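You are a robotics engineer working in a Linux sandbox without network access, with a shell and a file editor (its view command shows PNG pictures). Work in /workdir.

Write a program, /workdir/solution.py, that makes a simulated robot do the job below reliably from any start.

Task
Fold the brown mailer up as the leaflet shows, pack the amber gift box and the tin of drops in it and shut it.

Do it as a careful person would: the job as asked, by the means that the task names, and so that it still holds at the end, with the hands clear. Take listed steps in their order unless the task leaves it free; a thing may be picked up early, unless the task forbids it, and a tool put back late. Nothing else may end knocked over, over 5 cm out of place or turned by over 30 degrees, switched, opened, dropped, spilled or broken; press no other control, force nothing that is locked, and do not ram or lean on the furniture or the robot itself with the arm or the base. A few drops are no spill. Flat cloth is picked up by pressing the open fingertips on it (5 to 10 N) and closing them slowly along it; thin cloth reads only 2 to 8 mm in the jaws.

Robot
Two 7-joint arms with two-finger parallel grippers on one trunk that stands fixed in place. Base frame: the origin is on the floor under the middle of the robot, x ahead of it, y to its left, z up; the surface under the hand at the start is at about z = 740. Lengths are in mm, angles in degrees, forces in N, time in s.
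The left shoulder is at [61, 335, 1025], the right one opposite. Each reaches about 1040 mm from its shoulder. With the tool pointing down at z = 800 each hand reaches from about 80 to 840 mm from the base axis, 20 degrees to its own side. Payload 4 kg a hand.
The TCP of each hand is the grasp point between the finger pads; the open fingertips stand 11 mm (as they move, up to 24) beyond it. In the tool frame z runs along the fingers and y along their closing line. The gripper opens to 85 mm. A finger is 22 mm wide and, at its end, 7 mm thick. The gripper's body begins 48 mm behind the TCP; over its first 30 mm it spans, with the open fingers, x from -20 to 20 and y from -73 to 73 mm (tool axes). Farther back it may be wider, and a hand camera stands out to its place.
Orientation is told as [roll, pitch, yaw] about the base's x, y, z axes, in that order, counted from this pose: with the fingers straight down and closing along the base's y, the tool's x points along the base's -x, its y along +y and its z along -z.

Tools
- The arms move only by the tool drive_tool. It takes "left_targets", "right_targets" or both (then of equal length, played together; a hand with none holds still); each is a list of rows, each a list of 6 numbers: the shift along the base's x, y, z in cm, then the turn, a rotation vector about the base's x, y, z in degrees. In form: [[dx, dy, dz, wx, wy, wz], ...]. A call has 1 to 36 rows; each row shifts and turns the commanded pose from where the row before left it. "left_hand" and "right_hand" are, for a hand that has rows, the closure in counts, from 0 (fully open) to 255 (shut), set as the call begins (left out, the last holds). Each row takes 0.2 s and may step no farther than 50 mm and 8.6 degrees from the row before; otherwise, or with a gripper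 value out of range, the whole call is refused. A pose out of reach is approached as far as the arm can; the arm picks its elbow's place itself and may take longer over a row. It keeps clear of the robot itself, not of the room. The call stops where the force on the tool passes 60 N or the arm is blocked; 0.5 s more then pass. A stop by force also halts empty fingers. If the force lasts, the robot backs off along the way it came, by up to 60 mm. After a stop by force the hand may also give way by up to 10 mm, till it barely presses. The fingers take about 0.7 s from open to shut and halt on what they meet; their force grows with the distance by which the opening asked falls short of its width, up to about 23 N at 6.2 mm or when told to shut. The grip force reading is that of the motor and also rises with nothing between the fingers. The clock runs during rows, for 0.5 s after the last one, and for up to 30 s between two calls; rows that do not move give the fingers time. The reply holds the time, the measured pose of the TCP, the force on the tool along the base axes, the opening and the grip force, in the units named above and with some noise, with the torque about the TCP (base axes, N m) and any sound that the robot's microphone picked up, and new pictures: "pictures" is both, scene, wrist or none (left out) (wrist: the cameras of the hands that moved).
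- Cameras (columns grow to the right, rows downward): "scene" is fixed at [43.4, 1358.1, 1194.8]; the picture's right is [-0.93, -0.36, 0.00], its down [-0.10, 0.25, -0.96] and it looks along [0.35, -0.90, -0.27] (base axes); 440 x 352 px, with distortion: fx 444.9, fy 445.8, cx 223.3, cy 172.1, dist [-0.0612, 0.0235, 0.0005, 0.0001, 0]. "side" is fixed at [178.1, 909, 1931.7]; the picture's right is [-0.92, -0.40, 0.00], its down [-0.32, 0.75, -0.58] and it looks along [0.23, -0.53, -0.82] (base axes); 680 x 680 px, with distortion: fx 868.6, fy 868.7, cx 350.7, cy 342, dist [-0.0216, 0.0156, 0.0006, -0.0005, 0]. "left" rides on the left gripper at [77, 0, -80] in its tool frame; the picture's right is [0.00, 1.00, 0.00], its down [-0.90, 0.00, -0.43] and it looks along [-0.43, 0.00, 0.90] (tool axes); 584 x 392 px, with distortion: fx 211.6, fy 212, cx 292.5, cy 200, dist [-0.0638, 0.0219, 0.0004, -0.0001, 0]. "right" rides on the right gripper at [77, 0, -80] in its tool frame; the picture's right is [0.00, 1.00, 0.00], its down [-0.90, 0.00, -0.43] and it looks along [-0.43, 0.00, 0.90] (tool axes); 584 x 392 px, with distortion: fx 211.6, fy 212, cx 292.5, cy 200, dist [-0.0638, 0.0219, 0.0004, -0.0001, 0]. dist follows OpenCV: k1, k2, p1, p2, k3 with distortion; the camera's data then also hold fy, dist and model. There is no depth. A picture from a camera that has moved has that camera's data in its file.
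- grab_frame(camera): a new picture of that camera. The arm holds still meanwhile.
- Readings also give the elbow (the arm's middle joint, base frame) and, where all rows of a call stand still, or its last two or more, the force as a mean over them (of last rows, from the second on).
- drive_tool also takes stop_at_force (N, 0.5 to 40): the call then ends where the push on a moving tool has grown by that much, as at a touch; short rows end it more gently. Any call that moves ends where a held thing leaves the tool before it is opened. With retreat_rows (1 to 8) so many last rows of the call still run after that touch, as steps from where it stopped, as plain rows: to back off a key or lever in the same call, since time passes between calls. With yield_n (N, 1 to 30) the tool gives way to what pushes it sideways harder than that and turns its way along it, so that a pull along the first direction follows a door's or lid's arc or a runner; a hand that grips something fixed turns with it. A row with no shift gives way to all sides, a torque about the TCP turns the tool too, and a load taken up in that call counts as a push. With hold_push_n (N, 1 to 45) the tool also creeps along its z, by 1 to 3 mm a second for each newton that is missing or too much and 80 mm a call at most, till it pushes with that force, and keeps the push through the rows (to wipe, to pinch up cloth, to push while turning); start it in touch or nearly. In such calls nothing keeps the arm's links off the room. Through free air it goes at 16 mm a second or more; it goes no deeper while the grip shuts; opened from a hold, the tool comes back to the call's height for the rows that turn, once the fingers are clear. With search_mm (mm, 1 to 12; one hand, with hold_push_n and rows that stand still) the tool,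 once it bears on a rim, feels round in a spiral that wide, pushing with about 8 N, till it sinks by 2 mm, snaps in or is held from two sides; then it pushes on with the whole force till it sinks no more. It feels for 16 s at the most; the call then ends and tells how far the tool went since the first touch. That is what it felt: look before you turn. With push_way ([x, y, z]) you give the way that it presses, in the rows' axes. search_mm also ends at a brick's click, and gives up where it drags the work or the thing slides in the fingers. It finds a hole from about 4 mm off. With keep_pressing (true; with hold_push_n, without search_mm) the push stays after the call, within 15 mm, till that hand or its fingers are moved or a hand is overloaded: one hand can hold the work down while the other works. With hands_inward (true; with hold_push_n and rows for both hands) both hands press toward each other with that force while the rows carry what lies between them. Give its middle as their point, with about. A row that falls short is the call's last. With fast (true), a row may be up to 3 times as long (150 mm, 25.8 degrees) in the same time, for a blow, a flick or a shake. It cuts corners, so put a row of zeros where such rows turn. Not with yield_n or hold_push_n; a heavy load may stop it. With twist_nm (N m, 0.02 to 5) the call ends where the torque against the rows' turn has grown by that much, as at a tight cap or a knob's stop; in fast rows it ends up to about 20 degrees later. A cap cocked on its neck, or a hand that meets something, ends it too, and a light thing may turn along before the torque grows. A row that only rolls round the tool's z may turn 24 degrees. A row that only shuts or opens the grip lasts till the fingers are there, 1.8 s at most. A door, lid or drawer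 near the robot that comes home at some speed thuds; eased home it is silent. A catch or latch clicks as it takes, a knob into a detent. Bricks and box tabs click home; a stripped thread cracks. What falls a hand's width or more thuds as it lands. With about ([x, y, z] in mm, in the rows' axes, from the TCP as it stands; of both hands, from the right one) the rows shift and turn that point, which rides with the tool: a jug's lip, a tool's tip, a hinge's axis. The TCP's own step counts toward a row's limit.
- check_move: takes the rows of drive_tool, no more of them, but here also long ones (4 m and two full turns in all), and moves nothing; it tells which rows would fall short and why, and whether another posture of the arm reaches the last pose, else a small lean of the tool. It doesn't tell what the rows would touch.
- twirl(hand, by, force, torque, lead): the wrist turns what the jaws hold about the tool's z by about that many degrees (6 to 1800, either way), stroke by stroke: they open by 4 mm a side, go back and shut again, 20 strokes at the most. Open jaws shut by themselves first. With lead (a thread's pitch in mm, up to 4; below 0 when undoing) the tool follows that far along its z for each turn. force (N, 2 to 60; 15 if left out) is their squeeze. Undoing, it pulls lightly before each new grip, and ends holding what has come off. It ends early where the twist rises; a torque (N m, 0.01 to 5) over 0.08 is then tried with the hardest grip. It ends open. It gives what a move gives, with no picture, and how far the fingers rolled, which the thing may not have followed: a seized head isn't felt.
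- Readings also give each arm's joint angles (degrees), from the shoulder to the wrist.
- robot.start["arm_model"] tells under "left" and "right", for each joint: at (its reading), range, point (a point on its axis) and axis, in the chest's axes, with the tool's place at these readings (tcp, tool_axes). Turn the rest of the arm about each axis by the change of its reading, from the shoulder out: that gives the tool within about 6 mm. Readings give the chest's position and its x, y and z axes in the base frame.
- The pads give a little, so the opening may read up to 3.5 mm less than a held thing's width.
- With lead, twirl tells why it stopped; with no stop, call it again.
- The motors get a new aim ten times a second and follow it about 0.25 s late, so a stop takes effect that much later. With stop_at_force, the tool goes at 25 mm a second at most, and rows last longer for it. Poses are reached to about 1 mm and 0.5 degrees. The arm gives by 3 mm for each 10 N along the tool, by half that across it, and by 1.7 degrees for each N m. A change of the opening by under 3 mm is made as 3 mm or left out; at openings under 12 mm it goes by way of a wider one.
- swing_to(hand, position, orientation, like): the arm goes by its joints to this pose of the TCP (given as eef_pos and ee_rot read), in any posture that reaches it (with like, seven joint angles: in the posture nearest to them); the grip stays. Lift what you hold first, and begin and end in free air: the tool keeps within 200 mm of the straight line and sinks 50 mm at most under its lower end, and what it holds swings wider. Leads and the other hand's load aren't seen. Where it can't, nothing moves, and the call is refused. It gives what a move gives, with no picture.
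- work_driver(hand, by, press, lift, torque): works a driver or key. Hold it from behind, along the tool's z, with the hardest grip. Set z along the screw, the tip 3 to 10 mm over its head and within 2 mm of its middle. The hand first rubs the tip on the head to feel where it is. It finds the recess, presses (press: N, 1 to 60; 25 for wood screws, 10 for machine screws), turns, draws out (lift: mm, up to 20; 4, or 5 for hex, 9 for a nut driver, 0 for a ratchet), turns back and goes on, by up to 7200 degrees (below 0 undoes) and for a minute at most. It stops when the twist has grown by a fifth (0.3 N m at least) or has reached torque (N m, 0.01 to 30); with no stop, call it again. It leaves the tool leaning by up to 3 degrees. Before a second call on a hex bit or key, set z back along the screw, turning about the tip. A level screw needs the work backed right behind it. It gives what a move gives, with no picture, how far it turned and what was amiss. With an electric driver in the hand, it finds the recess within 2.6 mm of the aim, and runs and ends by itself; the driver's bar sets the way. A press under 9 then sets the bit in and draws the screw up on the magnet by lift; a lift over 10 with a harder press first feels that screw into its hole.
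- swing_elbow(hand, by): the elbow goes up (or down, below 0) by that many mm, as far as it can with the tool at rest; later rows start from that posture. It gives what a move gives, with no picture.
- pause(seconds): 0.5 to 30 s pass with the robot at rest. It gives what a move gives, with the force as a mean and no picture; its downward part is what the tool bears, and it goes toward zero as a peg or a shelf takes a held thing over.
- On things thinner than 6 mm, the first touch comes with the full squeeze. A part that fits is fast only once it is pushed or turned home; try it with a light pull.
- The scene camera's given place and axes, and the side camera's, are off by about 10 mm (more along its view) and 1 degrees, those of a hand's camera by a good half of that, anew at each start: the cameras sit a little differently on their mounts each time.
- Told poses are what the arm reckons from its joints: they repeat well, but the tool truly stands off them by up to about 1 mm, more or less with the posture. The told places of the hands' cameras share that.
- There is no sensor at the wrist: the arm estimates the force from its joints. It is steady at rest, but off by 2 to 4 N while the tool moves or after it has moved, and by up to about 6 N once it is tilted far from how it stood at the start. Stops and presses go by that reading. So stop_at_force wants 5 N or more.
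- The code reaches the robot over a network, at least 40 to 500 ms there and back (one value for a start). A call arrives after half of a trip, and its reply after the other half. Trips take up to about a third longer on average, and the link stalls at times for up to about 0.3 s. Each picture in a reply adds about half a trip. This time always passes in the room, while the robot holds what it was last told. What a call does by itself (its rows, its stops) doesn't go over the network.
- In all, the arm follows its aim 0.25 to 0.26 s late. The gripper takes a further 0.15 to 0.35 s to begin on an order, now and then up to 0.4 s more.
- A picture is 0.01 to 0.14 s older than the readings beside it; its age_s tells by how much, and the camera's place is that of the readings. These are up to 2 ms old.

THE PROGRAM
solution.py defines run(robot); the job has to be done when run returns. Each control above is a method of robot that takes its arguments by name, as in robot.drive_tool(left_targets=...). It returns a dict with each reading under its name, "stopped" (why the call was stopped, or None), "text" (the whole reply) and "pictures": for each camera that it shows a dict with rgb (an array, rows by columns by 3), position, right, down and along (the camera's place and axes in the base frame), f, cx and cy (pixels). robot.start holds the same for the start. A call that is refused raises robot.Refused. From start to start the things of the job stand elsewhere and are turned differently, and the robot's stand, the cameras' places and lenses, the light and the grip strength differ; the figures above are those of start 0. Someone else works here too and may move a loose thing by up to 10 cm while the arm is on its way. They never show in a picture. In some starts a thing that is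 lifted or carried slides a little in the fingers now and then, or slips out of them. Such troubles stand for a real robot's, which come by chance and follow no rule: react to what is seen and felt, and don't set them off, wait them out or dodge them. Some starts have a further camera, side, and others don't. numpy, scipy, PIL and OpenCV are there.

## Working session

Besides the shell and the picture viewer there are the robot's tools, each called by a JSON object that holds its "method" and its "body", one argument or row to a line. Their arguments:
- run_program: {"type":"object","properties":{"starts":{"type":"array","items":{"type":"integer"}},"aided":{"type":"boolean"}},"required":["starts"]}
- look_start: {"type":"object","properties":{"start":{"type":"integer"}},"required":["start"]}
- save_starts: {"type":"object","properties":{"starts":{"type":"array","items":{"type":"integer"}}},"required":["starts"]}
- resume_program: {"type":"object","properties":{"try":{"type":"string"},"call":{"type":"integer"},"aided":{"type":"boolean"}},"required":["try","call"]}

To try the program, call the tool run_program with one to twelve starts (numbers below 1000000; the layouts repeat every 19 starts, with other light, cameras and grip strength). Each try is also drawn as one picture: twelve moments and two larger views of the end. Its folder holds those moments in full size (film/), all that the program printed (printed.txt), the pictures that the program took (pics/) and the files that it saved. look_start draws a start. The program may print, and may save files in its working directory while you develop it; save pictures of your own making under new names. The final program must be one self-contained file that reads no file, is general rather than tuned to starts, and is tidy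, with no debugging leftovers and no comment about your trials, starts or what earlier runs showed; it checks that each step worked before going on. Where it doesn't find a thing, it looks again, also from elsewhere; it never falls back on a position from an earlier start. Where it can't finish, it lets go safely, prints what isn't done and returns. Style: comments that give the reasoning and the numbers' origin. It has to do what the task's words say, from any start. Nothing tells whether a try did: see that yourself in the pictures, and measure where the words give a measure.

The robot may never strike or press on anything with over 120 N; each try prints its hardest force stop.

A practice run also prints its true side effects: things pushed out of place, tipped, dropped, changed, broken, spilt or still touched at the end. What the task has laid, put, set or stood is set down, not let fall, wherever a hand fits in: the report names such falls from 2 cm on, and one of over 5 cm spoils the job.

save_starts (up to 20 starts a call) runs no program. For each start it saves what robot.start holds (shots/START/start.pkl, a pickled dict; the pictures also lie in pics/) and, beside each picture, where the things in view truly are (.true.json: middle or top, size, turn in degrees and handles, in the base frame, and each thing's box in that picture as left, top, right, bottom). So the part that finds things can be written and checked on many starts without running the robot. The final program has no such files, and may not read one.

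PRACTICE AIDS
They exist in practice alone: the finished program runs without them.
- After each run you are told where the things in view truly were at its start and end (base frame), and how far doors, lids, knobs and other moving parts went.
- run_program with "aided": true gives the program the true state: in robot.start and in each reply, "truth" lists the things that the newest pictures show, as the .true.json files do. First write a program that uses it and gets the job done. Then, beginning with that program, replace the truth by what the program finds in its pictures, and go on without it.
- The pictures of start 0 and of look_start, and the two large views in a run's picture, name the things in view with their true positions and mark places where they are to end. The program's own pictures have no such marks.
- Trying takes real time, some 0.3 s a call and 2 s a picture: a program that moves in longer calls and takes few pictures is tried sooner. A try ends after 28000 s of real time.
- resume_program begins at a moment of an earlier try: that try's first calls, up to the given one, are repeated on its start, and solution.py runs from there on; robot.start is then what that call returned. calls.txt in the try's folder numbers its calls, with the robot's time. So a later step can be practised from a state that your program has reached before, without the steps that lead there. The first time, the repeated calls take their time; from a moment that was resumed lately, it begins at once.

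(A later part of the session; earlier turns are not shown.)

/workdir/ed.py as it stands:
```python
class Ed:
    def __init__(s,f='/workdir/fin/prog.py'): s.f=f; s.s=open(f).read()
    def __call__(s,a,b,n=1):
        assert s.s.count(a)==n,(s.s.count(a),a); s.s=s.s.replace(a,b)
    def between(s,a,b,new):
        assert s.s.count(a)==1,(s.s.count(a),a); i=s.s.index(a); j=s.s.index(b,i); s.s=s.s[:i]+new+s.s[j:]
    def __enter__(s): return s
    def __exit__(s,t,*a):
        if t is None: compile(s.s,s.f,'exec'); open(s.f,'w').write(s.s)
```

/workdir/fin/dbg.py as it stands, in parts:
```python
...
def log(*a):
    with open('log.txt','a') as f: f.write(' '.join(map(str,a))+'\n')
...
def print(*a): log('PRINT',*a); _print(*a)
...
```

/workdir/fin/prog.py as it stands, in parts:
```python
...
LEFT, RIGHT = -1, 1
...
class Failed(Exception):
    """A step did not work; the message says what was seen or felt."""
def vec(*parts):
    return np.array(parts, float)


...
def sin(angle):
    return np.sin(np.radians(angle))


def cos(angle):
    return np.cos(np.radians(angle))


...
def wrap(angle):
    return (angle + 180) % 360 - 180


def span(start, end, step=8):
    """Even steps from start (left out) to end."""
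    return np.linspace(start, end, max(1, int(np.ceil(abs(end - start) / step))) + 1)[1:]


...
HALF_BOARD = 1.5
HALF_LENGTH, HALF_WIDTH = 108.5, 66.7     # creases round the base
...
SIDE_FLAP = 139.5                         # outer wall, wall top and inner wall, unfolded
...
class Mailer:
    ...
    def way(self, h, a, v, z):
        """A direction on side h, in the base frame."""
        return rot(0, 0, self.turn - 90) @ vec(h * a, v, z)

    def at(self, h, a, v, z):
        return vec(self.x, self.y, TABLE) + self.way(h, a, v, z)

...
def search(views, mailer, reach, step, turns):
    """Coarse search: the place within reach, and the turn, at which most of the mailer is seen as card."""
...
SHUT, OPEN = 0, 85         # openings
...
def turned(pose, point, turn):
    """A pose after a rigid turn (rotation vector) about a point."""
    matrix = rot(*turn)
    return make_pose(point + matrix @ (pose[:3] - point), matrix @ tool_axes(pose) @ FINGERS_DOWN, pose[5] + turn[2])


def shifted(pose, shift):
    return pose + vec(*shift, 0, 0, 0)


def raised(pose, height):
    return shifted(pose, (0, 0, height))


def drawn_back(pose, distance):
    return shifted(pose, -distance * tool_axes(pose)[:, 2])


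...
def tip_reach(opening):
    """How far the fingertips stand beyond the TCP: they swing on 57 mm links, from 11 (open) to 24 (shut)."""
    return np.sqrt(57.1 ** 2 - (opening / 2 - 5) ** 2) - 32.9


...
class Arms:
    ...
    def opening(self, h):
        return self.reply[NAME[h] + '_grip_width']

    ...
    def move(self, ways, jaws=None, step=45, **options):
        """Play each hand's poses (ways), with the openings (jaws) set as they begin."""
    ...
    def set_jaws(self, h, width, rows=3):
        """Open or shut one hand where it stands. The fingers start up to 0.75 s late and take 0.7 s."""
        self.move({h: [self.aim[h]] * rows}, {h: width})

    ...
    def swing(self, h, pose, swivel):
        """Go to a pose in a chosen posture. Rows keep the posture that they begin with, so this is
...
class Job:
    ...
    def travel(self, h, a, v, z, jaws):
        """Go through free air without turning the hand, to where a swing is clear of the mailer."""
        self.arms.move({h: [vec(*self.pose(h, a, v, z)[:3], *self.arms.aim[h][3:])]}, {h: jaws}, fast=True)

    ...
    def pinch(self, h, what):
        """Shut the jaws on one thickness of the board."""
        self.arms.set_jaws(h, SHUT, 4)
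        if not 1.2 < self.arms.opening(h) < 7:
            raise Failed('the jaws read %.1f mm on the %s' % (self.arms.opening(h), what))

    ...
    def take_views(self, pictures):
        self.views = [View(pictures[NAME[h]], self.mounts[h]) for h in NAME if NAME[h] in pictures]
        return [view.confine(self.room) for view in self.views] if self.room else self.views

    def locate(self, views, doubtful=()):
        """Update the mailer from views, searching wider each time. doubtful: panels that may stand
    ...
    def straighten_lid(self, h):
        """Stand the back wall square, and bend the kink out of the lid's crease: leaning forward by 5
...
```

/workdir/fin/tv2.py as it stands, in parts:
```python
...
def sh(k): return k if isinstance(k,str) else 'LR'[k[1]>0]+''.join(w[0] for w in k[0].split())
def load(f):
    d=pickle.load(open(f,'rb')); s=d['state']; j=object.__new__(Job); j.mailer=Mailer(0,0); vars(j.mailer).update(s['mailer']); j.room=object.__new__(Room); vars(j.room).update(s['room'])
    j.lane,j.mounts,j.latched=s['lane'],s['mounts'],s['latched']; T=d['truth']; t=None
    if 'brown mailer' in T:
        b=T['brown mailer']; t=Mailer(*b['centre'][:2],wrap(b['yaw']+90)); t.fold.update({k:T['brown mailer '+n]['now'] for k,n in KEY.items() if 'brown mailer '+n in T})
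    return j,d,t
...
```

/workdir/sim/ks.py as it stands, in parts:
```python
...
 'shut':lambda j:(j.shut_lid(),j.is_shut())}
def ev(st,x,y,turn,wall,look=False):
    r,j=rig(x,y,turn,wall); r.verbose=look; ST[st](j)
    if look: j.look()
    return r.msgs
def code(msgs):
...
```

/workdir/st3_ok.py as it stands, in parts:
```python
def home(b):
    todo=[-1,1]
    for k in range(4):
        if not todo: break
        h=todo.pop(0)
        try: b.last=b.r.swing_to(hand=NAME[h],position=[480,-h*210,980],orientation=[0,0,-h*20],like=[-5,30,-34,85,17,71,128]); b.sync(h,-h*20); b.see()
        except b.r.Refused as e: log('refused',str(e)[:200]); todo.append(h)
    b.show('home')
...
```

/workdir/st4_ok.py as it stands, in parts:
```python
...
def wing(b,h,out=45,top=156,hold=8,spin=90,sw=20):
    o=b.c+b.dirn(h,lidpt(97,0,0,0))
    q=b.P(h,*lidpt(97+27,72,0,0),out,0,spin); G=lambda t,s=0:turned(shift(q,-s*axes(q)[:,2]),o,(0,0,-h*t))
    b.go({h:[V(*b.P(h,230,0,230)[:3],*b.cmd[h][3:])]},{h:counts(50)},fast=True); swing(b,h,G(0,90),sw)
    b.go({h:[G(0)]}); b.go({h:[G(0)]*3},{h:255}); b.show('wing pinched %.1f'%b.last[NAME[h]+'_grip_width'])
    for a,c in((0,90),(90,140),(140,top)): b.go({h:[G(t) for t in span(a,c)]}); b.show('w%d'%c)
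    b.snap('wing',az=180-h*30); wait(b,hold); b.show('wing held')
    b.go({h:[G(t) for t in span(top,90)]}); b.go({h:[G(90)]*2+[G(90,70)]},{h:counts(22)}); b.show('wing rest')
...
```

```bash
cd /workdir; cat fin/tv2.py; grep -h "fold_side:1194" runs/040_*/log.txt runs/038_*/log.txt | awk '{print $NF}' | tr '\n' ' ' | fold -w 200; cat sim/ks.py | head -80
```

```text
import sys,glob,pickle,re,os; sys.path[:0]=['/workdir/fin']
import numpy as np, prog as P
from prog import *
KEY={'front':'front wall','back':'back wall','lid':'lid','tuck':'tuck flap'}
for h in NAME:
    for a,b in(('front ear','front ear'),('back ear','back ear'),('outer','outer wall'),('top','wall top'),('inner','inner wall'),('wing','lid wing')): KEY[a,h]=NAME[h]+' '+b
def sh(k): return k if isinstance(k,str) else 'LR'[k[1]>0]+''.join(w[0] for w in k[0].split())
def load(f):
    d=pickle.load(open(f,'rb')); s=d['state']; j=object.__new__(Job); j.mailer=Mailer(0,0); vars(j.mailer).update(s['mailer']); j.room=object.__new__(Room); vars(j.room).update(s['room'])
    j.lane,j.mounts,j.latched=s['lane'],s['mounts'],s['latched']; T=d['truth']; t=None
    if 'brown mailer' in T:
        b=T['brown mailer']; t=Mailer(*b['centre'][:2],wrap(b['yaw']+90)); t.fold.update({k:T['brown mailer '+n]['now'] for k,n in KEY.items() if 'brown mailer '+n in T})
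    return j,d,t
def cases(pat):
    for f in sorted(glob.glob('/workdir/runs/'+pat+'/d*.pkl')):
        v=f.replace('/d','/v') if False else os.path.join(os.path.dirname(f),'v'+os.path.basename(f)[1:])
        if os.path.exists(v): yield v,pickle.load(open(f,'rb'))
if __name__=='__main__':
    E=[]
    for v,dbt in cases(sys.argv[1]):
        j,d,t=load(v); views=j.take_views(d['pictures']); out=[]; pre=j.mailer
        for k in range(2):
            ok=j.locate(views,dbt if k==0 else ()); m=j.mailer; out.append(wrap(vec(m.x-t.x,m.y-t.y,m.turn-t.turn)))
        E.append(out)
        if np.abs(out[0][:2]).max()>2.5 or abs(out[0][2])>1 or not ok or np.abs(out[1]-out[0]).max()>1:
            print(v[-19:],d['where'],ok,np.round(wrap(vec(pre.x-t.x,pre.y-t.y,pre.turn-t.turn))),*np.round(out,1),*['%s=%.0f(%.0f)'%(sh(k),m.fold[k],t.fold[k]) for k in KEY if abs(m.fold[k]-t.fold[k])>4])
    print(len(E),np.sqrt((np.array(E)**2).mean(0)))
w45.2/3.3 w45.5/3.3 w45.5/3.3 w45.9/3.3 w45.9/3.3 w45.9/3.3 w2.6/45.2 w2.6/45.5 w2.6/45.5 w2.6/45.9 w2.6/45.9 w2.6/45.9 w45.2/3.3 w45.5/3.3 w45.5/3.3 w45.5/3.3 w45.5/3.3 w45.9/3.3 w2.6/45.9 w2.6/45.9 
w2.6/46.5 w2.6/46.5 w2.6/46.5 w2.6/46.9 w45.3/2.8 w45.6/2.8 w45.6/2.8 w45.9/2.8 w46.5/2.8 w46.8/2.8 w2.8/45.6 w3.1/45.9 w3.1/45.9 w3.1/46.5 w3.1/51.5 w3.1/63.9 w2.8/45.6 w2.8/45.6 w2.8/45.6 w2.8/45.9 
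w2.8/50.8 w3.1/58.3 w2.8/46.5 w2.8/46.5 w2.8/46.5 w2.8/46.5 w2.8/51.5 w3.1/64.8 w46.1/2.9 w46.4/2.9 w46.4/2.9 w46.4/2.9 w46.4/2.9 w46.7/2.9 w2.9/46.1 w2.9/46.1 w2.9/46.1 w2.9/46.4 w2.9/46.4 w2.9/46.4 
w45.6/2.8 w46.1/2.8 w46.1/3.2 w46.1/3.2 w46.1/3.2 w46.3/3.2 w2.8/45.6 w2.8/46.1 w2.8/46.1 w2.8/46.3 w2.8/46.1 w2.8/46.3 w45.6/2.9 w45.6/2.9 w45.6/2.9 w46.1/2.9 w46.1/2.9 w46.1/2.9 w2.9/45.6 w2.9/46.1 
w2.9/46.1 w2.9/46.1 w2.9/46.1 w2.9/46.4 w0.0/2.6 w3.3/0.0 w3.3/0.0 w3.3/0.0 w0.0/2.8 w3.1/0.0 w3.1/0.0 w3.1/0.0 w0.0/2.8 w0.0/2.9 w0.0/2.8 """per-stage feasibility"""
from kt import *
import collections
def rig(x,y,turn,wall):
    r,j,_,_=walk(5,wall,900,200,0); j.mailer=Mailer(x,y,turn); j.room=P.Room(); j.arms.windbreak=wall; j.lane=y
    for h in NAME:
        q=leaning((x,y-h*200,1000),-h*20,0); j.arms.swing(h,q,10)
    r.msgs=[]; return r,j
def wings(j,h): j.mailer.fold['wing',h]=0; j.fold_wing(h)
Job.lay_square=Job.stand_ready=lambda *a:None
ST={'back':lambda j:j.fold_back_wall(),'front':lambda j:(j.mailer.fold.update(back=94,lid=15),j.fold_front_wall()),'earL':lambda j:j.fold_ears(LEFT),'earR':lambda j:j.fold_ears(RIGHT),
 'sideL':lambda j:(j.mailer.fold.update(back=76,lid=11),j.fold_side(LEFT)),'sideR':lambda j:(j.latched.add(LEFT),j.fold_side(RIGHT)),'wingL':lambda j:wings(j,LEFT),'wingR':lambda j:wings(j,RIGHT),
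 'shut':lambda j:(j.shut_lid(),j.is_shut())}
def ev(st,x,y,turn,wall,look=False):
    r,j=rig(x,y,turn,wall); r.verbose=look; ST[st](j)
    if look: j.look()
    return r.msgs
def code(msgs):
    t=' '.join(msgs); o=''
    f=[int(v) for v in re.findall(r'FAR(\d+)',t)]; w=[int(v) for v in re.findall(r'wall (-?\d+)',t)]; a=[int(v) for v in re.findall(r'arms (-?\d+)',t)]
    if f: o+='F%d'%min(99,max(f))
    js=set(re.findall(r'([lr]) j(\d)=',t)); o+=''.join(a_+b for a_,b in sorted(js))
    if w: o+='w%d'%min(w)
    if a: o+='a%d'%min(a)
    if 'inward' in t: o+='i'
    return o or '.'
if __name__=='__main__':
    if sys.argv[1]=='map':
        wall=int(sys.argv[2]); turn=int(sys.argv[3])
        for st in sys.argv[4:] or ST:
            print(st)
            for x in {'back':(370,410,440),'wingL':(490,525,560),'wingR':(490,525,560),'shut':(490,525,560)}.get(st,(470,500,530)):
                print('  ',x,*['%d:%-13s'%(y,code(ev(st,x,y,turn,wall))) for y in(-40,0,50,100,150,190)])
    else:
        for st in sys.argv[4:]: print('==',st); ev(st,*map(int,sys.argv[1:4]),-525,look=True)
```

```bash
cd /workdir; cp fin/prog.py fin/prog040.py; cat > /tmp/e1.py <<'EOF'
import sys; sys.path.insert(0,'/workdir')
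from ed import Ed
with Ed() as e:
    e.between("    def fold_side(self, h):", "    # ---- the lid\n", '''    def raise_side(self, h):
        """Have the other hand pinch the front wall and keep hold of it, and crease the outer wall to 88."""
        arms, m, g = self.arms, self.mailer, -h
        across = m.way(RIGHT, 1, 0, 0)
        front = 86 if self.latched else 82
        unbent = m.fold['top', h] < 25

        def under_flap(fold):
            return self.at_flap(h, fold, 45 - 0.3 * fold, 180, -42)

        def on_front(rock=0, fold=front, z=37.5):
            pose = turned(self.pose(g, 72, -HALF_WIDTH, z, 6, 0, 90), m.at(g, 0, -HALF_WIDTH, HALF_BOARD), (90 - fold) * across)
            return turned(pose, m.at(g, 0, HALF_WIDTH, 0), -rock * across)

        ready = shifted(under_flap(9.5), m.way(h, 35, 0, 0))
        self.holder = g
        self.travel(h, 270, -42, 190, SHUT)
        if unbent:
            arms.swing(h, raised(ready, 90), 0)
        self.travel(g, 110, -80, 170, 45)
        arms.swing(g, on_front(z=131), 30)
        arms.move({g: [on_front(z=80), on_front()]}, step=25)
        self.pinch(g, 'front wall')
        if unbent:
            # Rocked back by 18 degrees, the flap's front corner is 35 mm off the table.
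            arms.move({g: [on_front(rock) for rock in (6, 12, 18)]})
            arms.move({h: [ready, under_flap(9.5)]})
            arms.move({g: [on_front(12), on_front(6), raised(on_front(), -8)]})
            arms.move({h: [under_flap(f) for f in span(10, 88)]})
            m.fold['outer', h] = 40
        # Front and back walls must stand square, or their ears are too high for the wall top to pass.
        arms.move({g: [raised(on_front(fold=f), -6) for f in span(front, 89)]})
        m.fold['front'] = 88
        if unbent:
            arms.move({h: [under_flap(f) for f in span(88, 36, 13)] + [self.pose(h, 280, -10, 170, 35, 0, 180)]})

    def at_flap(self, h, fold, out, spin, v):
        """The flank of the shut fingers on the free edge of the unbent flap, their tip 14 mm under it."""
        return self.pose(h, HALF_LENGTH + SIDE_FLAP * cos(fold) + HALF_BOARD * sin(fold), v,
                         HALF_BOARD * (1 - cos(fold)) + SIDE_FLAP * sin(fold), out, 0, spin, tip=(0, h * 7 * cos(spin), 10))

    def inner_finger(self, h, a, z, width):
        """Jaws astride a side wall, with the tip of the inner pad at (a, z)."""
        return self.pose(h, a, -8, z, tip=(0, h * width / 2, tip_reach(width)))

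    def roll_side(self, h):
        """Stand the flap up again from where it rests, near 40, and bend its inner wall over and down."""
        arms, outward = self.arms, self.mailer.way(h, 1, 0, 0)

        def behind_flap(fold):
            # With the camera to the front the hand clears the wing.
            return self.at_flap(h, fold, 15 * (88 - fold) / 52, 0, -8)

        arms.swing(h, raised(shifted(behind_flap(36), 25 * outward), 90), 30)
        arms.move({h: [shifted(behind_flap(36), 10 * outward)] + [behind_flap(f) for f in span(36, 88)]})
        arms.move({h: [self.inner_finger(h, 118, 116, 46)]})
        arms.set_jaws(h, 46)
        self.mailer.fold.update({('outer', h): 50, ('top', h): 58, ('inner', h): 44})    # if let go from here on
        # The inner finger goes round the wall top, 70 mm up. The outer one passes that 6 mm clear,
        # and only below it comes to stand against the outer wall (a = 110.5).
        for a, z in ((99, 112), (83, 103), (73, 85), (70, 64)):
            arms.move({h: [self.inner_finger(h, a, z, 46)]}, step=15)

    def catch_side(self, h):
        """A rolled flap that has sprung back is a hook. Leaning far outward, the open jaws take it in:
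        the outer finger stands the wall up while the inner one passes over the top."""
        arms = self.arms

        def outer_finger(fold, out, width):
            return self.pose(h, HALF_LENGTH + 56 * cos(fold) + 3 * sin(fold), -8, HALF_BOARD + 56 * sin(fold), out,
                             tip=(0, -h * width / 2, tip_reach(width)))

        start = outer_finger(20, 45, OPEN)
        self.travel(h, 270, -8, 170, OPEN)
        arms.swing(h, drawn_back(start, 110), 30)
        arms.move({h: [shifted(start, self.mailer.way(h, 40, 0, 15)), start] + [outer_finger(f, 45, OPEN) for f in span(20, 65)]})
        arms.move({h: [outer_finger(65, 45, OPEN), outer_finger(75, 45, 46), outer_finger(85, 45, 46)]}, {h: 46}, step=8)
        arms.move({h: [outer_finger(86, out, 46) for out in span(45, 0)]})

    def latch_side(self, h):
        """With the jaws astride the rolled side, squeeze its inner wall upright and press its tabs home."""
        arms = self.arms
        arms.move({h: [self.inner_finger(h, 65, z, 46) for z in (54, 42)]}, step=12)
        # The tabs scrape over the base, so the jaws must squeeze low down, right next to them.
        arms.move({h: [self.inner_finger(h, 76.5, 35, 34)] * 3}, {h: 34})
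        arms.move({h: [self.inner_finger(h, 76.5, 10, 34)]}, step=10)
        if arms.opening(h) > 42:
            raise Failed('the jaws were forced open to %.0f mm' % arms.opening(h))
        arms.move({h: [self.inner_finger(h, 88.5, 10, 22)] * 4}, {h: 22})
        arms.clicks = 0
        arms.move({h: [self.inner_finger(h, 98.5, 10, 12)] * 5}, {h: SHUT})
        if not 7 < arms.opening(h) < 12:
            raise Failed('the jaws read %.1f mm on the three layers' % arms.opening(h))
        arms.set_jaws(h, 36)
        arms.move({h: [self.pose(h, 105, -8, 90)]})
        arms.set_jaws(h, SHUT)
        # About 20 N on the wall top drives the two tabs down into their slots.
        for _ in range(3):
            arms.move({h: [self.pose(h, 105, -8, z) for z in (72, 58, 58, 58)]}, step=7)
            arms.move({h: [self.pose(h, 105, -8, 90)]})
            if arms.clicks >= 2:
                return
        raise Failed('the tabs did not click')

    def fold_side(self, h):
        """Raise the outer wall, roll the inner wall over the ears, and click its tabs into their slots."""
        arms, g = self.arms, -h
        if self.mailer.fold['outer', h]:
            self.locate(self.views, [('outer', h), ('top', h), ('inner', h)])
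        fold = self.mailer.fold
        self.raise_side(h)
        if fold['top', h] < 25:
            if not self.latched:
                self.straighten_lid(h)
            self.roll_side(h)
        else:
            self.catch_side(h)
        self.latch_side(h)
        arms.move({g: [raised(arms.aim[g], 6)] * 3}, {g: 25})
        arms.move({h: [raised(arms.aim[h], 60)], g: [raised(arms.aim[g], 100)]})
        self.latched.add(h)
        fold.update({(name, h): 90 for name in ('outer', 'top', 'inner', 'front ear', 'back ear')}, front=89, back=89)

''')
EOF
python3 /tmp/e1.py
cat > /tmp/t1.py <<'EOF'
import sys; sys.path[:0]=['/workdir/fin']
from tv2 import *
for f,h in [('040_start60/v228',1),('040_start60/v262',1),('040_start60/v296',1),('040_start60/v194',1),('040_start60/v148',-1),('040_start60/v148',1)]:
  for exp in ((50,58,44),(40,0,0)):
    j,d,t=load('/workdir/runs/'+f+'.pkl'); views=j.take_views(d['pictures']); K=[('outer',h),('top',h),('inner',h)]
    j.mailer.fold.update(zip(K,exp)); ok0=j.locate(views)
    ok=j.locate(views,K); m=j.mailer
    print(f,exp,ok0,ok,np.round(wrap(vec(m.x-t.x,m.y-t.y,m.turn-t.turn)),1),*['%s=%.0f(%.0f)'%(sh(k),m.fold[k],t.fold[k]) for k in K])
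EOF
python3 /tmp/t1.py
```

```text
040_start60/v228 (50, 58, 44) True True [-0.6  0.9 -0.5] Ro=52(51) Rt=57(58) Ri=44(44)
040_start60/v228 (40, 0, 0) True True [-0.8  0.8 -0.6] Ro=67(51) Rt=2(58) Ri=3(44)
040_start60/v262 (50, 58, 44) True True [-0.7  0.9 -0.5] Ro=30(30) Rt=51(58) Ri=50(44)
040_start60/v262 (40, 0, 0) True True [-0.8  1.  -0.5] Ro=63(30) Rt=0(58) Ri=0(44)
040_start60/v296 (50, 58, 44) True True [-1.6  0.1  0.2] Ro=30(30) Rt=57(58) Ri=44(44)
040_start60/v296 (40, 0, 0) True True [-1.7  0.2  0.1] Ro=63(30) Rt=0(58) Ri=1(44)
040_start60/v194 (50, 58, 44) True True [-1.2  0.6 -0.6] Ro=2(0) Rt=-1(-0) Ri=4(0)
040_start60/v194 (40, 0, 0) True True [-1.2  0.6 -0.6] Ro=3(0) Rt=1(-0) Ri=-3(0)
040_start60/v148 (50, 58, 44) True True [-0.8  0.7  0.4] Lo=1(0) Lt=-2(-0) Li=8(0)
040_start60/v148 (40, 0, 0) True True [-0.9  0.7  0.4] Lo=5(0) Lt=-3(-0) Li=-2(0)
040_start60/v148 (50, 58, 44) True True [-0.8  1.1  0.2] Ro=2(0) Rt=-1(-0) Ri=4(0)
040_start60/v148 (40, 0, 0) True True [-0.9  1.1  0.2] Ro=3(0) Rt=1(-0) Ri=-3(0)
```

```bash
cd /workdir; cat > mkd <<'EOF'
#!/usr/bin/env python3
# mkd crutch [upto [run step [call [python on job]]]]
import sys,base64,re,glob,pickle
a=sys.argv[1:]; res=None
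if len(a)>2:
    d=glob.glob('/workdir/runs/'+a[2])[0]
    if len(a)>4: n=int(a[4]); st=pickle.dumps(pickle.load(open(d+'/v%03d.pkl'%n,'rb'))['state'])
    else: n=int(re.search(r'=== step %s .* call (\d+)'%a[3],open(d+'/log.txt').read()).group(1)); st=open(d+'/step%s.pkl'%a[3],'rb').read()
    res=(int(a[3]),base64.b64encode(st).decode(),n,a[5] if len(a)>5 else ''); print('resume at call',n)
s=open('/workdir/fin/prog.py').read()+'\nCRUTCH=%s; UPTO=%s; RESUME=%r\n'%(a[0],a[1] if len(a)>1 else 99,res)+open('/workdir/fin/dbg.py').read()
compile(s,'s','exec'); open('/workdir/solution.py','w').write(s)
EOF
python3 - <<'EOF'
import sys; sys.path.insert(0,'/workdir')
from ed import Ed
with Ed('/workdir/fin/dbg.py') as e:
    e("job.robot.n=RESUME[2]\n","job.robot.n=RESUME[2]; job.take_views(robot.start.get('pictures') or {}); exec(RESUME[3])\n")
EOF
cd sim; python3 - <<'EOF'
from ks import *
ST['catchL']=lambda j:(j.mailer.fold.update({('top',LEFT):58}),j.fold_side(LEFT))
ST['catchR']=lambda j:(j.latched.add(LEFT),j.mailer.fold.update({('top',RIGHT):58}),j.fold_side(RIGHT))
for st in('sideL','sideR','catchL','catchR'):
    for x in (480,510,525):
        print(st,x,[code(ev(st,x,y,t,-530)) for y,t in((45,0),(60,4),(60,-4),(80,0))])
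EOF
cd ..; ./mkd 0 4 '040_start60' 4 228 "job.mailer.fold.update({('outer',1):50,('top',1):58,('inner',1):44}); job.locate(job.views)"
```

```text
sideL 480 ['.', '.', 'l7', 'l7']
sideL 510 ['.', '.', 'l7', 'l7']
sideL 525 ['.', '.', 'l7', 'l7']
sideR 480 ['w71', 'w84', 'w75', 'w89']
sideR 510 ['w74', 'w87', 'w81', '.']
sideR 525 ['w74', 'w87', 'w84', '.']
catchL 480 ['l7i', 'l7i', 'l7', 'l7']
catchL 510 ['l7i', 'l7i', 'l7', 'l7']
catchL 525 ['l7i', 'l7i', 'l7', 'l7']
catchR 480 ['r7w13i', 'r7w27i', 'r7w16i', 'r7w33i']
catchR 510 ['r7w18i', 'r7w33i', 'r7w22i', 'r7w38i']
catchR 525 ['r7w21i', 'r7w36i', 'r7w25i', 'r7w41i']
resume at call 228
```

```bash
cd /workdir/sim; cat kt.py | head -120; python3 - <<'EOF'
from ks import *
ST['catchR']=lambda j:(j.latched.add(LEFT),j.mailer.fold.update({('top',RIGHT):58}),j.fold_side(RIGHT))
for m in ev('catchR',510,60,0,-530): print(m)
for m in ev('sideL',510,80,0,-530): print(m)
EOF
```

```text
"""kinematic walk through the final program"""
import sys,os,pickle,json,glob,inspect; sys.path[:0]=['/workdir/sim','/workdir/fin']
import numpy as np, rep
from scipy.spatial.transform import Rotation as Rot
import prog as P
from prog import *
class R(rep.Robot):
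    verbose=False
    def where(s):
        return '<'.join('%s:%d'%(f.function,f.lineno) for f in inspect.stack(0)[2:7] if f.filename.endswith('prog.py') and f.function not in('move','swing','set_jaws','until','<lambda>'))[:70]
    def chk(s,t0):
        if s.verbose:
            t=['%s sw%4.0f..%4.0f %-14s y%4.0f'%(h[0],a.sw[0],a.sw[-1],a.worst[1] if a.worst[0]<25 else '',a.ymin) for h,a in s.arm.items() if a.sw]
            if t and any(a.sw and (a.worst[0]<10 or a.ymin<-440 or min(a.sw)<-15) for a in s.arm.values()) or s.agap<25: print('%-36s'%s.where()[:36],' | '.join(t),'gap%d'%s.agap if s.agap<40 else '')
        n=s.notes(); s.calls+=1
        if n: s.msgs.append('%s %s'%(s.where(),n))
    def drive_tool(s,**k):
        t0=s.d.time; o=super().drive_tool(**k); s.d.time+=.8; s.chk(t0); return o
    def swing_to(s,hand,position,orientation,like):
        a=s.arm[hand]; Rm=rep.rpy(*orientation); q0=a.q.copy(); like=np.array(like)
        a.set(like,np.array(position),Rm); a.note(np.array(position)); s.cmd[hand]=s.aim[hand]=(np.array(position),Rm); s.agap=min(s.agap,rep.armgap(*s.arm.values()))
        s.d.time+=1+np.degrees(np.abs(a.q-q0).max())/45; s.chk(0); return s.reply(None)
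    def pause(s,seconds): s.d.time+=seconds; return s.reply(None)
    def grab_frame(s,camera): return s.reply(None)
def walk(n,wall=None,far=None,near=None,upto=99):
    T={}
    for f in glob.glob('/workdir/shots/%d/pics/*.true.json'%n):
        j=json.load(open(f)); 
        for t in (j if isinstance(j,list) else j['things']): T[t['name']]=t
    st=pickle.load(open('/workdir/shots/%d/start.pkl'%n,'rb'))
    r=R(); r.kin=True; r.msgs=[]; r.calls=0; r.wall=wall
    for h in('left','right'):
        p=np.array(st[h+'_eef_pos']); Rm=rep.rpy(*st[h+'_ee_rot']); r.cmd[h]=r.aim[h]=(p,Rm); r.arm[h].set(st[h+'_joint angles'],p,Rm); r.arm[h].reset()
    r.start=r.reply(None); t=T['brown mailer']; true=Mailer(*t['centre'][:2],wrap(t['yaw']+90))
    room=object.__new__(Room); room.near,room.far,room.right,room.left=near,far,wall,wall+1290
    P.search=lambda v,m,*a:true; P.fit=lambda v,m,*a,**k:(m,1); P.Room=lambda *a:room
    class J(Job):
        def take_views(s,p): return []
        def grab_view(s,p): return []
        def locate(s,v,doubtful=()):
            if 'back' in doubtful and s.mailer.fold['back']==0: s.mailer.fold['back']=8
            return True
        def spot(s,item,views,near=None):
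            t=T[item.name]; s.places.setdefault(item,vec(*t['centre'][:2],t['yaw'])); return True
        def inside(s,item): return vec(*item.place,0)
        def pinch(s,h,w): s.arms.set_jaws(h,SHUT,4)
        def check_held(s,i): pass
    class A(Arms):
        def opening(s,h): return 9
        def note(s,r): s.reply=r; s.clicks+=2
    P.Arms=A; j=J(r); ts=[]
    for what,act in j.steps()[:upto]:
        try: act()
        except Failed as e: r.msgs.append('FAILED %s: %s'%(what,e)); break
        ts.append(int(r.d.time))
    return r,j,ts,T
ROOMS=json.load(open('/workdir/sim/rooms.json')) if os.path.exists('/workdir/sim/rooms.json') else {}
if __name__=='__main__':
    for n in map(int,sys.argv[2:]):
        near,far,wall=ROOMS[str(n)]
        r,j,ts,T=walk(n,wall,far,near,int(sys.argv[1])); print('==',n,ROOMS[str(n)],ts,'calls',r.calls)
        for m in r.msgs:
            if re.search('FAIL|FAR|arms|inward|wall [-0-6]|j[1-6]',m): print('  ',m)
catch_side:1217<fold_side:1259  !! wall 27
catch_side:1218<fold_side:1259  !! wall 29
catch_side:1219<fold_side:1259  !! wall 71
catch_side:1220<fold_side:1259  !! r j7=-175 sw-47..26 ; r inward -47
latch_side:1225<fold_side:1260  !! r j7=-175 sw-48..-48 ; r inward -48
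latch_side:1227<fold_side:1260  !! r j7=-173 sw-48..-48 ; r inward -48
latch_side:1228<fold_side:1260  !! r j7=-173 sw-48..-48 ; r inward -48
latch_side:1231<fold_side:1260  !! r j7=-171 sw-48..-48 ; r inward -48
latch_side:1233<fold_side:1260  !! r j7=-171 sw-48..-48 ; r inward -48
latch_side:1237<fold_side:1260  !! r j7=-175 sw-48..-48 ; r inward -48
latch_side:1241<fold_side:1260  !! r j7=-174 sw-48..-48 ; r inward -48
latch_side:1242<fold_side:1260  !! r j7=-175 sw-48..-48 ; r inward -48
fold_side:1262  !! r j7=-175 sw-53..-50 ; r inward -53
roll_side:1196<fold_side:1257  !! l j7=171 sw31..31
roll_side:1197<fold_side:1257  !! l j7=169 sw23..31
```

```bash
cd /workdir/sim; cat > /tmp/k1.py <<'EOF'
import sys; sys.path.insert(0,'/workdir/sim')
from ks import *
def mk(sw,lean,spin,h):
    def catch(self,h):
        arms=self.arms
        def outer_finger(fold,out,width):
            return self.pose(h, HALF_LENGTH + 56 * cos(fold) + 3 * sin(fold), -8, HALF_BOARD + 56 * sin(fold), out,0,spin*out/45,tip=(0, -h * width / 2, tip_reach(width)))
        start = outer_finger(20, lean, OPEN)
        self.travel(h, 270, -8, 170, OPEN)
        arms.swing(h, drawn_back(start, 110), sw)
        arms.move({h: [shifted(start, self.mailer.way(h, 40, 0, 15)), start] + [outer_finger(f, lean, OPEN) for f in span(20, 65)]})
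        arms.move({h: [outer_finger(65, lean, OPEN), outer_finger(75, lean, 46), outer_finger(85, lean, 46)]}, {h: 46}, step=8)
        arms.move({h: [outer_finger(86, out, 46) for out in span(lean, 0)]})
    Job.catch_side=catch
    ST['c']=lambda j:(j.latched.add(LEFT),j.mailer.fold.update({('top',h):58}),j.fold_side(h))
for lean in(45,38):
  for spin in (0,15):
    for sw in (10,20,30,40,55):
        o=[]
        for h in (1,-1):
            mk(sw,lean,spin,h); o+=[code(ev('c',510,y,t,-530)) for y,t in((60,4),(60,-4))]
        print(lean,spin,sw,o)
EOF
python3 /tmp/k1.py
```

```text
45 0 10 ['r7i', 'r7i', 'l7i', 'l7']
45 0 20 ['r7w75i', 'r7w64i', 'l7i', 'l7']
45 0 30 ['r7w33i', 'r7w22i', 'l7i', 'l7']
45 0 40 ['r7w-6i', 'r7w-19i', 'l7i', 'l7']
45 0 55 ['r7w-53', 'w-71', 'l7', 'l7']
45 15 10 ['r7i', 'r7i', 'l7i', 'l7']
45 15 20 ['r7w77i', 'r7w66i', 'l7i', 'l7']
45 15 30 ['r7w37i', 'r7w23i', 'l7i', 'l7']
45 15 40 ['r7w-3', 'r7w-18', 'l7', 'l7']
45 15 55 ['w-50', 'w-69', '.', '.']
38 0 10 ['r7i', 'r7i', 'l7i', 'l7']
38 0 20 ['r7i', 'r7w90i', 'l7i', 'l7']
38 0 30 ['r7w57i', 'r7w53i', 'l7i', 'l7']
38 0 40 ['r7w19', 'w8', 'l7', 'l7']
38 0 55 ['w-27', 'w-42', '.', 'l7']
38 15 10 ['r7i', 'r7i', 'l7i', 'l7']
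38 15 20 ['r7i', 'r7i', 'l7i', 'l7']
38 15 30 ['r7w59', 'r7w49', 'l7i', 'l7']
38 15 40 ['w21', 'w8', '.', 'l7']
38 15 55 ['w-25', 'w-41', '.', '.']
```

```bash
cd /workdir; cat > /tmp/e2.py <<'EOF'
import sys; sys.path.insert(0,'/workdir')
from ed import Ed
with Ed() as e:
    e.between("    def catch_side(self, h):", "    def latch_side(", '''    def catch_side(self, h):
        """A rolled flap that has sprung back is a hook that just fits in the open jaws. The outer finger
        stands its wall up; leaning outward then lifts the inner finger over the hook as the jaws narrow."""
        arms, rest = self.arms, min(75, self.mailer.fold['outer', h])

        def outer_finger(fold, width, out=0):
            return self.pose(h, HALF_LENGTH + 54 * cos(fold) + 3 * sin(fold), -8, HALF_BOARD + 54 * sin(fold), out,
                             tip=(0, -h * width / 2, tip_reach(width)))

        start = shifted(outer_finger(rest, OPEN), self.mailer.way(h, 14 * cos(rest) + 7, 0, -5))
        self.travel(h, 170, -8, 170, OPEN)
        arms.swing(h, raised(start, 100), 30)
        arms.move({h: [start] + [outer_finger(f, OPEN) for f in span(rest, 84)]}, step=15)
        arms.move({h: [outer_finger(84, OPEN, 26)]})
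        arms.move({h: [outer_finger(84, OPEN, 26)] + [outer_finger(84, 46, 26)] * 2}, {h: 46}, step=6)
        arms.move({h: [outer_finger(f, 46, out) for f, out in ((86, 18), (88, 9), (88, 0))]}, step=5)

''')
EOF
python3 /tmp/e2.py; cd sim; python3 - <<'EOF'
from ks import *
ST['catchL']=lambda j:(j.mailer.fold.update({('top',LEFT):58}),setattr(j,'locate',lambda *a:1),j.mailer.fold.update({('outer',LEFT):50}),j.fold_side(LEFT))
ST['catchR']=lambda j:(j.latched.add(LEFT),j.mailer.fold.update({('top',RIGHT):58,('outer',RIGHT):50}),j.fold_side(RIGHT))
for st in('catchL','catchR'):
    for x in (480,510,525):
        print(st,x,[code(ev(st,x,y,t,-530)) for y,t in((60,0),(60,4),(60,-4),(80,0))])
EOF
cd ..; ./mkd 0 4 '040_start60' 4 228 "job.mailer.fold.update({('outer',1):50,('top',1):58,('inner',1):44}); job.locate(job.views); job.steps=None; steps[4]=('side',lambda:job.until('right side',lambda:1 in job.latched,lambda:job.fold_side(1)))"
```

```text
catchL 480 ['.', '.', '.', '.']
catchL 510 ['.', '.', '.', '.']
catchL 525 ['.', '.', '.', '.']
catchR 480 ['.', '.', '.', '.']
catchR 510 ['.', '.', '.', '.']
catchR 525 ['.', '.', '.', '.']
resume at call 228
```

```bash
cd /workdir; sed -i 's/exec(RESUME\[3\])/exec(RESUME[3],dict(globals(),job=job,steps=steps))/' fin/dbg.py; ./mkd 0 4 '040_start60' 4 228 "job.mailer.fold.update({('outer',1):50,('top',1):58,('inner',1):44}); job.locate(job.views)"
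```

```text
resume at call 228
```

{"method": "resume_program", "body": {
  "try": "040_start60",
  "call": 228,
  "aided": true
}}

```text
start 60: the program ran to its end; ended at 599 s after 28 calls; force stops 0; side effects: none; picture: runs/041_start60/film.png
truly, at the start (base frame, mm): brown mailer middle [507.0, -20.0, 741.0], turned -144.0 degrees; amber gift box middle [519.0, 312.0, 751.0], turned 154.0 degrees; brown mailer inside top [509.0, -23.0, 743.0], turned -144.0 degrees; tin of drops middle [414.0, -323.0, 750.0], turned 139.0 degrees; brown mailer left front ear middle [559.0, 140.0, 741.0], turned to -0.0 degrees (shut 90.0, open 0.0); brown mailer right lid wing middle [525.0, -254.0, 741.0], turned to 0.0 degrees (shut 90.0, open 0.0); brown mailer right back ear middle [456.0, -179.0, 741.0], turned to 0.0 degrees (shut 90.0, open 0.0); brown mailer lid middle [624.0, -182.0, 741.0], turned to 0.0 degrees (shut 90.0, open 0.0); brown mailer left wall top middle [653.0, 85.0, 741.0], turned to 0.0 degrees (shut 90.0, open 0.0); brown mailer front wall middle [449.0, 62.0, 741.0], turned to 0.0 degrees (shut 90.0, open 0.0); brown mailer left inner wall middle [683.0, 107.0, 741.0], turned to 0.0 degrees (shut 90.0, open 0.0); brown mailer left outer wall middle [623.0, 64.0, 741.0], turned to 0.0 degrees (shut 90.0, open 0.0); brown mailer right outer wall middle [391.0, -103.0, 741.0], turned to 0.0 degrees (shut 90.0, open 0.0); brown mailer right wall top middle [361.0, -125.0, 741.0], turned to 0.0 degrees (shut 90.0, open 0.0); brown mailer back wall middle [566.0, -101.0, 741.0], turned to -0.0 degrees (shut 90.0, open 0.0); brown mailer right inner wall middle [331.0, -146.0, 741.0], turned to 0.0 degrees (shut 90.0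, open 0.0)
truly, at the end (base frame, mm): brown mailer middle [509.0, 44.0, 741.0], turned -91.0 degrees; amber gift box middle [500.0, 475.0, 751.0], turned 154.0 degrees; brown mailer inside top [513.0, 44.0, 743.0], turned -91.0 degrees; tin of drops middle [402.0, -385.0, 750.0], turned 136.0 degrees; brown mailer right lid wing middle [576.0, -80.0, 876.0], turned to -1.4 degrees (shut 90.0, open 0.0); brown mailer left lid wing middle [581.0, 165.0, 876.0], turned to 0.1 degrees (shut 90.0, open 0.0); brown mailer tuck flap middle [579.0, 43.0, 970.0], turned to 0.9 degrees (shut 90.0, open 0.0); brown mailer right wall top middle [507.0, -61.0, 809.0], turned to 92.7 degrees (shut 90.0, open 0.0); brown mailer left wall top middle [512.0, 150.0, 809.0], turned to 91.4 degrees (shut 90.0, open 0.0); brown mailer right outer wall middle [507.0, -64.0, 776.0], turned to 89.6 degrees (shut 90.0, open 0.0); brown mailer left outer wall middle [512.0, 153.0, 776.0], turned to 89.6 degrees (shut 90.0, open 0.0); brown mailer lid middle [578.0, 43.0, 874.0], turned to 0.0 degrees (shut 90.0, open 0.0); brown mailer right inner wall middle [507.0, -57.0, 776.0], turned to 86.7 degrees (shut 90.0, open 0.0); brown mailer left inner wall middle [512.0, 146.0, 776.0], turned to 88.0 degrees (shut 90.0, open 0.0); brown mailer right back ear middle [544.0, -62.0, 775.0], turned to 89.6 degrees (shut 90.0, open 0.0); brown mailer right front ear middle [470.0, -60.0, 775.0], turned to 89.6 degrees (shut 90.0, open 0.0)
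truly, parts that move: brown mailer left front ear turns from 90 (shut) to 0 (open) degrees: -0 at the start, -11.3 to 90 on the way, 89.6 at the end; brown mailer right lid wing turns from 90 (shut) to 0 (open) degrees: 0 at the start, -1.7 to 0.4 on the way, -1.4 at the end; brown mailer right back ear turns from 90 (shut) to 0 (open) degrees: 0 at the start, -56.1 to 91.6 on the way, 89.6 at the end; brown mailer lid turns from 90 (shut) to 0 (open) degrees: 0 at the start, -13 to 28.6 on the way, 0 at the end; brown mailer left wall top turns from 90 (shut) to 0 (open) degrees: 0 at the start, -0.1 to 99.4 on the way, 91.4 at the end; brown mailer front wall turns from 90 (shut) to 0 (open) degrees: 0 at the start, 0 to 140.4 on the way, 89 at the end; brown mailer left inner wall turns from 90 (shut) to 0 (open) degrees: 0 at the start, 0 to 108.8 on the way, 88 at the end; brown mailer left outer wall turns from 90 (shut) to 0 (open) degrees: 0 at the start, 0 to 90.4 on the way, 89.6 at the end
done
```

```bash
cd /workdir; cut -c1-150 runs/041_start60/log.txt
```

```text
   SEE True [-0.5  1.2 -0.6] F=90(0) B=87(0) LFe=90(0) LBe=90(0) cpu0.1
=== step 4 side walls call 228
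   SPOT amb True [502. 476. 334.] ([500.0, 475.0, 751.0], 154.0) cpu0.3
   SPOT tin True [ 400. -383.    0.] ([402.0, -385.0, 750.0], 136.0) cpu0.0
   SPOT amb True [502. 476. 334.] ([500.0, 475.0, 751.0], 154.0) cpu0.3
   SPOT tin True [ 400. -383.    0.] ([402.0, -385.0, 750.0], 136.0) cpu0.0
   SEE True [-0.6  0.8 -0.5] F=90(0) B=87(0) LFe=90(0) LBe=90(0) ?Ro=52(51) ?Rt=57(58) ?Ri=44(44) cpu0.3
229 [549] raise_side:1159 @508,45,-1 LFe=90 LBe=90 Lo=90 Lt=91 Li=88 RFe=86 RBe=86 Ro=51 Rt=58 Ri=44  w27.9/0.0
230 [550] raise_side:1162  F=89  w45.0/0.0
231 [555] raise_side:1163/swing  B=88  w45.0/0.0
232 [557] raise_side:1164    w45.0/0.0
233 [559] raise_side:1165    w2.8/0.0
234 [560] raise_side:1174   L14 w2.8/0.0
235 [561] catch_side:1216   L14 w2.8/85.2
236 [562] catch_side:1217/swing   L13 w2.8/85.2
237 [566] catch_side:1218  RFe=89 RBe=89 Ro=85 L13 w2.8/85.2
238 [568] catch_side:1219   L13 w3.1/85.2
239 [570] catch_side:1220  Ro=80 L14 w3.1/46.5
240 [572] catch_side:1221  Ro=86 Rt=67 Ri=50 L13 w3.1/46.8
241 [573] latch_side:1226  Rt=74 Ri=55 L14 w3.1/46.8
242 [575] latch_side:1228  Rt=82 Ri=63 L14 w3.1/34.7
243 [576] latch_side:1229  Ro=90 Rt=90 Ri=69 L13 w3.1/34.4
244 [578] latch_side:1232  Rt=83 Ri=84 L12 w2.8/23.2
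245 [581] latch_side:1234  Rt=71 Ri=109 L11 w3.1/9.3
246 [583] latch_side:1237  Rt=80 Ri=100 L12 w3.1/36.3
247 [584] latch_side:1238   L12 w3.1/36.3
248 [586] latch_side:1239   L12 w3.1/0.0 HEARD click, click
249 [588] latch_side:1242  Rt=93 Ri=87 L11 R22 w3.1/0.0
250 [588] latch_side:1243   L12 w3.1/0.0
251 [590] fold_side:1262    w24.8/0.0
252 [591] fold_side:1263    w24.8/0.0
253 [592] sides:1416/swing    w24.8/0.0
254 [594] sides:1416    w24.8/0.0
255 [598] sides:1416/swing    w24.8/0.0
256 [599] sides:1416    w24.8/0.0
   SEE True [-0.3  0.8 -0.6] cpu0.1
PRINT done
```

```bash
cd /workdir; for d in runs/040_start{57,60,72}; do echo == $d; sed -n '/=== step 2/,/=== step 3/p' $d/log.txt | grep -A30 -B2 -m1 "fold_front_wall" | cut -c1-150; done
```

```text
== runs/040_start57
61 [134] square_up:976    w0.0/0.0
   SEE True [ 0.3  0.5 -0.4] cpu0.1
62 [135] fold_front_wall:1074    w0.0/60.1
63 [138] fold_front_wall:1076/swing    w0.0/60.1
64 [142] fold_front_wall:1077/swing    w0.0/60.1
65 [143] fold_front_wall:1078  B=89  w0.0/60.1
66 [146] fold_front_wall:1079 @490,50,-1 lid=12  w0.0/2.6
67 [148] fold_front_wall:1080 @500,52,-2 B=69 lid=8 RBe=-8  w0.0/2.6
68 [150] fold_front_wall:1081    w0.0/2.6
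69 [151] fold_front_wall:1082  B=72 RBe=-13  w0.0/2.6
70 [153] fold_front_wall:1083 @499,55,-3   w0.0/26.1
71 [154] fold_front_wall:1084    w0.0/0.0
72 [157] fold_front_wall:1085/swing    w0.0/0.0
73 [159] hold_down:630 @503,55,-3 LBe=-13  w0.0/0.0
74 [160] hold_down:631  F=19 B=78 lid=11 LBe=-17 RBe=-17 R14 w0.0/0.0
75 [162] hold_down:632  F=23 R36 w0.0/0.0
76 [165] fold_front_wall:1087 @512,64,-10 F=138 LFe=-5 RFe=-5 L11 R34 w0.0/0.0
77 [172] fold_front_wall:1088/pause  LFe=-9 RFe=-9 L9 R34 w0.0/0.0
78 [174] fold_front_wall:1089  F=81 LFe=-1 RFe=-1 R35 w0.0/0.0
79 [176] fold_front_wall:1090 @507,60,-10   w0.0/0.0
80 [178] fold_until:763/swing    w0.0/0.0
81 [180] fold_until:763    w0.0/0.0
   SEE True [-0.4  0.4 -0. ] ?F=83(81) cpu0.2
=== step 3 ears call 81
== runs/040_start60
90 [210] square_up:976    w0.0/0.0
   SEE True [-0.1  0.1 -0.4] cpu0.1
91 [213] fold_front_wall:1074    w0.0/60.5
92 [216] fold_front_wall:1076/swing    w0.0/60.5
93 [220] fold_front_wall:1077/swing    w0.0/60.5
94 [222] fold_front_wall:1078  B=91  w0.0/60.5
95 [224] fold_front_wall:1079  lid=11  w0.0/3.1
96 [226] fold_front_wall:1080 @505,48,-3 B=69 lid=8 RBe=-7  w0.0/2.8
97 [228] fold_front_wall:1081    w0.0/2.8
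98 [230] fold_front_wall:1082 @506,50,-5 B=73  w0.0/2.8
99 [232] fold_front_wall:1083    w0.0/26.0
100 [234] fold_front_wall:1084  RBe=-10  w0.0/0.0
101 [236] fold_front_wall:1085/swing    w0.0/0.0
102 [238] hold_down:630 @509,51,-5 lid=10 LBe=-14  w0.0/0.0
103 [240] hold_down:631  F=15 B=77 RBe=-16 R15 w0.0/0.0
104 [241] hold_down:632  F=24 LBe=-19 R38 w0.0/0.0
105 [245] fold_front_wall:1087 @517,59,-11 F=139 LFe=-7 RFe=-7 L14 R33 w0.0/0.0
106 [252] fold_front_wall:1088/pause  LFe=-11 RFe=-11 L12 R34 w0.0/0.0
107 [254] fold_front_wall:1089  F=82 LFe=-1 RFe=-1 R34 w0.0/0.0
108 [255] fold_front_wall:1090 @513,56,-11   w0.0/0.0
109 [257] fold_until:763/swing    w0.0/0.0
110 [260] fold_until:763    w0.0/0.0
   SEE True [-0.5 -0.1 -0.1] ?F=83(82) cpu0.1
=== step 3 ears call 110
== runs/040_start72
71 [164] square_up:976    w0.0/0.0
   SEE True [-0.9 -0.1 -0.5] cpu0.1
72 [166] fold_front_wall:1074    w0.0/60.0
73 [170] fold_front_wall:1076/swing    w0.0/60.0
74 [174] fold_front_wall:1077/swing    w0.0/60.0
75 [175] fold_front_wall:1078  B=90  w0.0/60.0
76 [178] fold_front_wall:1079 @502,45,1 lid=11  w0.0/2.9
77 [182] fold_front_wall:1080 @509,46,0 B=69 lid=8 RBe=-9  w0.0/2.9
78 [184] fold_front_wall:1081    w0.0/2.9
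79 [186] fold_front_wall:1082 @508,49,-1 B=72 RBe=-12  w0.0/2.9
80 [188] fold_front_wall:1083    w0.0/25.9
81 [190] fold_front_wall:1084    w0.0/0.0
82 [192] fold_front_wall:1085/swing    w0.0/0.0
83 [195] hold_down:630 @511,49,-1 LBe=-12  w0.0/0.0
84 [196] hold_down:631  F=18 B=76 R14 w0.0/0.0
85 [199] hold_down:632  F=27 LBe=-16 RBe=-16 R38 w0.0/0.0
86 [203] fold_front_wall:1087 @518,59,-7 F=140 lid=11 LFe=-8 RFe=-8 L14 R33 w0.0/0.0
87 [210] fold_front_wall:1088/pause  LFe=-13 RFe=-13 L11 R33 w0.0/0.0
88 [213] fold_front_wall:1089  F=83 LFe=-1 RFe=-1 R35 w0.0/0.0
89 [215] fold_front_wall:1090 @515,56,-7   w0.0/0.0
90 [217] fold_until:763/swing    w0.0/0.0
91 [220] fold_until:763    w0.0/0.0
   SEE True [-2.  -0.1  0.1] ?F=84(83) cpu0.1
=== step 3 ears call 91
```

```bash
cd /workdir; python3 - <<'EOF'
import sys; sys.path.insert(0,'/workdir')
from ed import Ed
with Ed() as e:
    e("        arms.clicks = 0\n        arms.move({h: [self.inner_finger(h, 98.5","        arms.move({h: [self.inner_finger(h, 98.5")
    e("""        arms = self.arms
        arms.move({h: [self.inner_finger(h, 65, z, 46)""","""        arms = self.arms
        arms.clicks = 0
        arms.move({h: [self.inner_finger(h, 65, z, 46)""")
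EOF
./mkd 0
```

```text
(no output)
```

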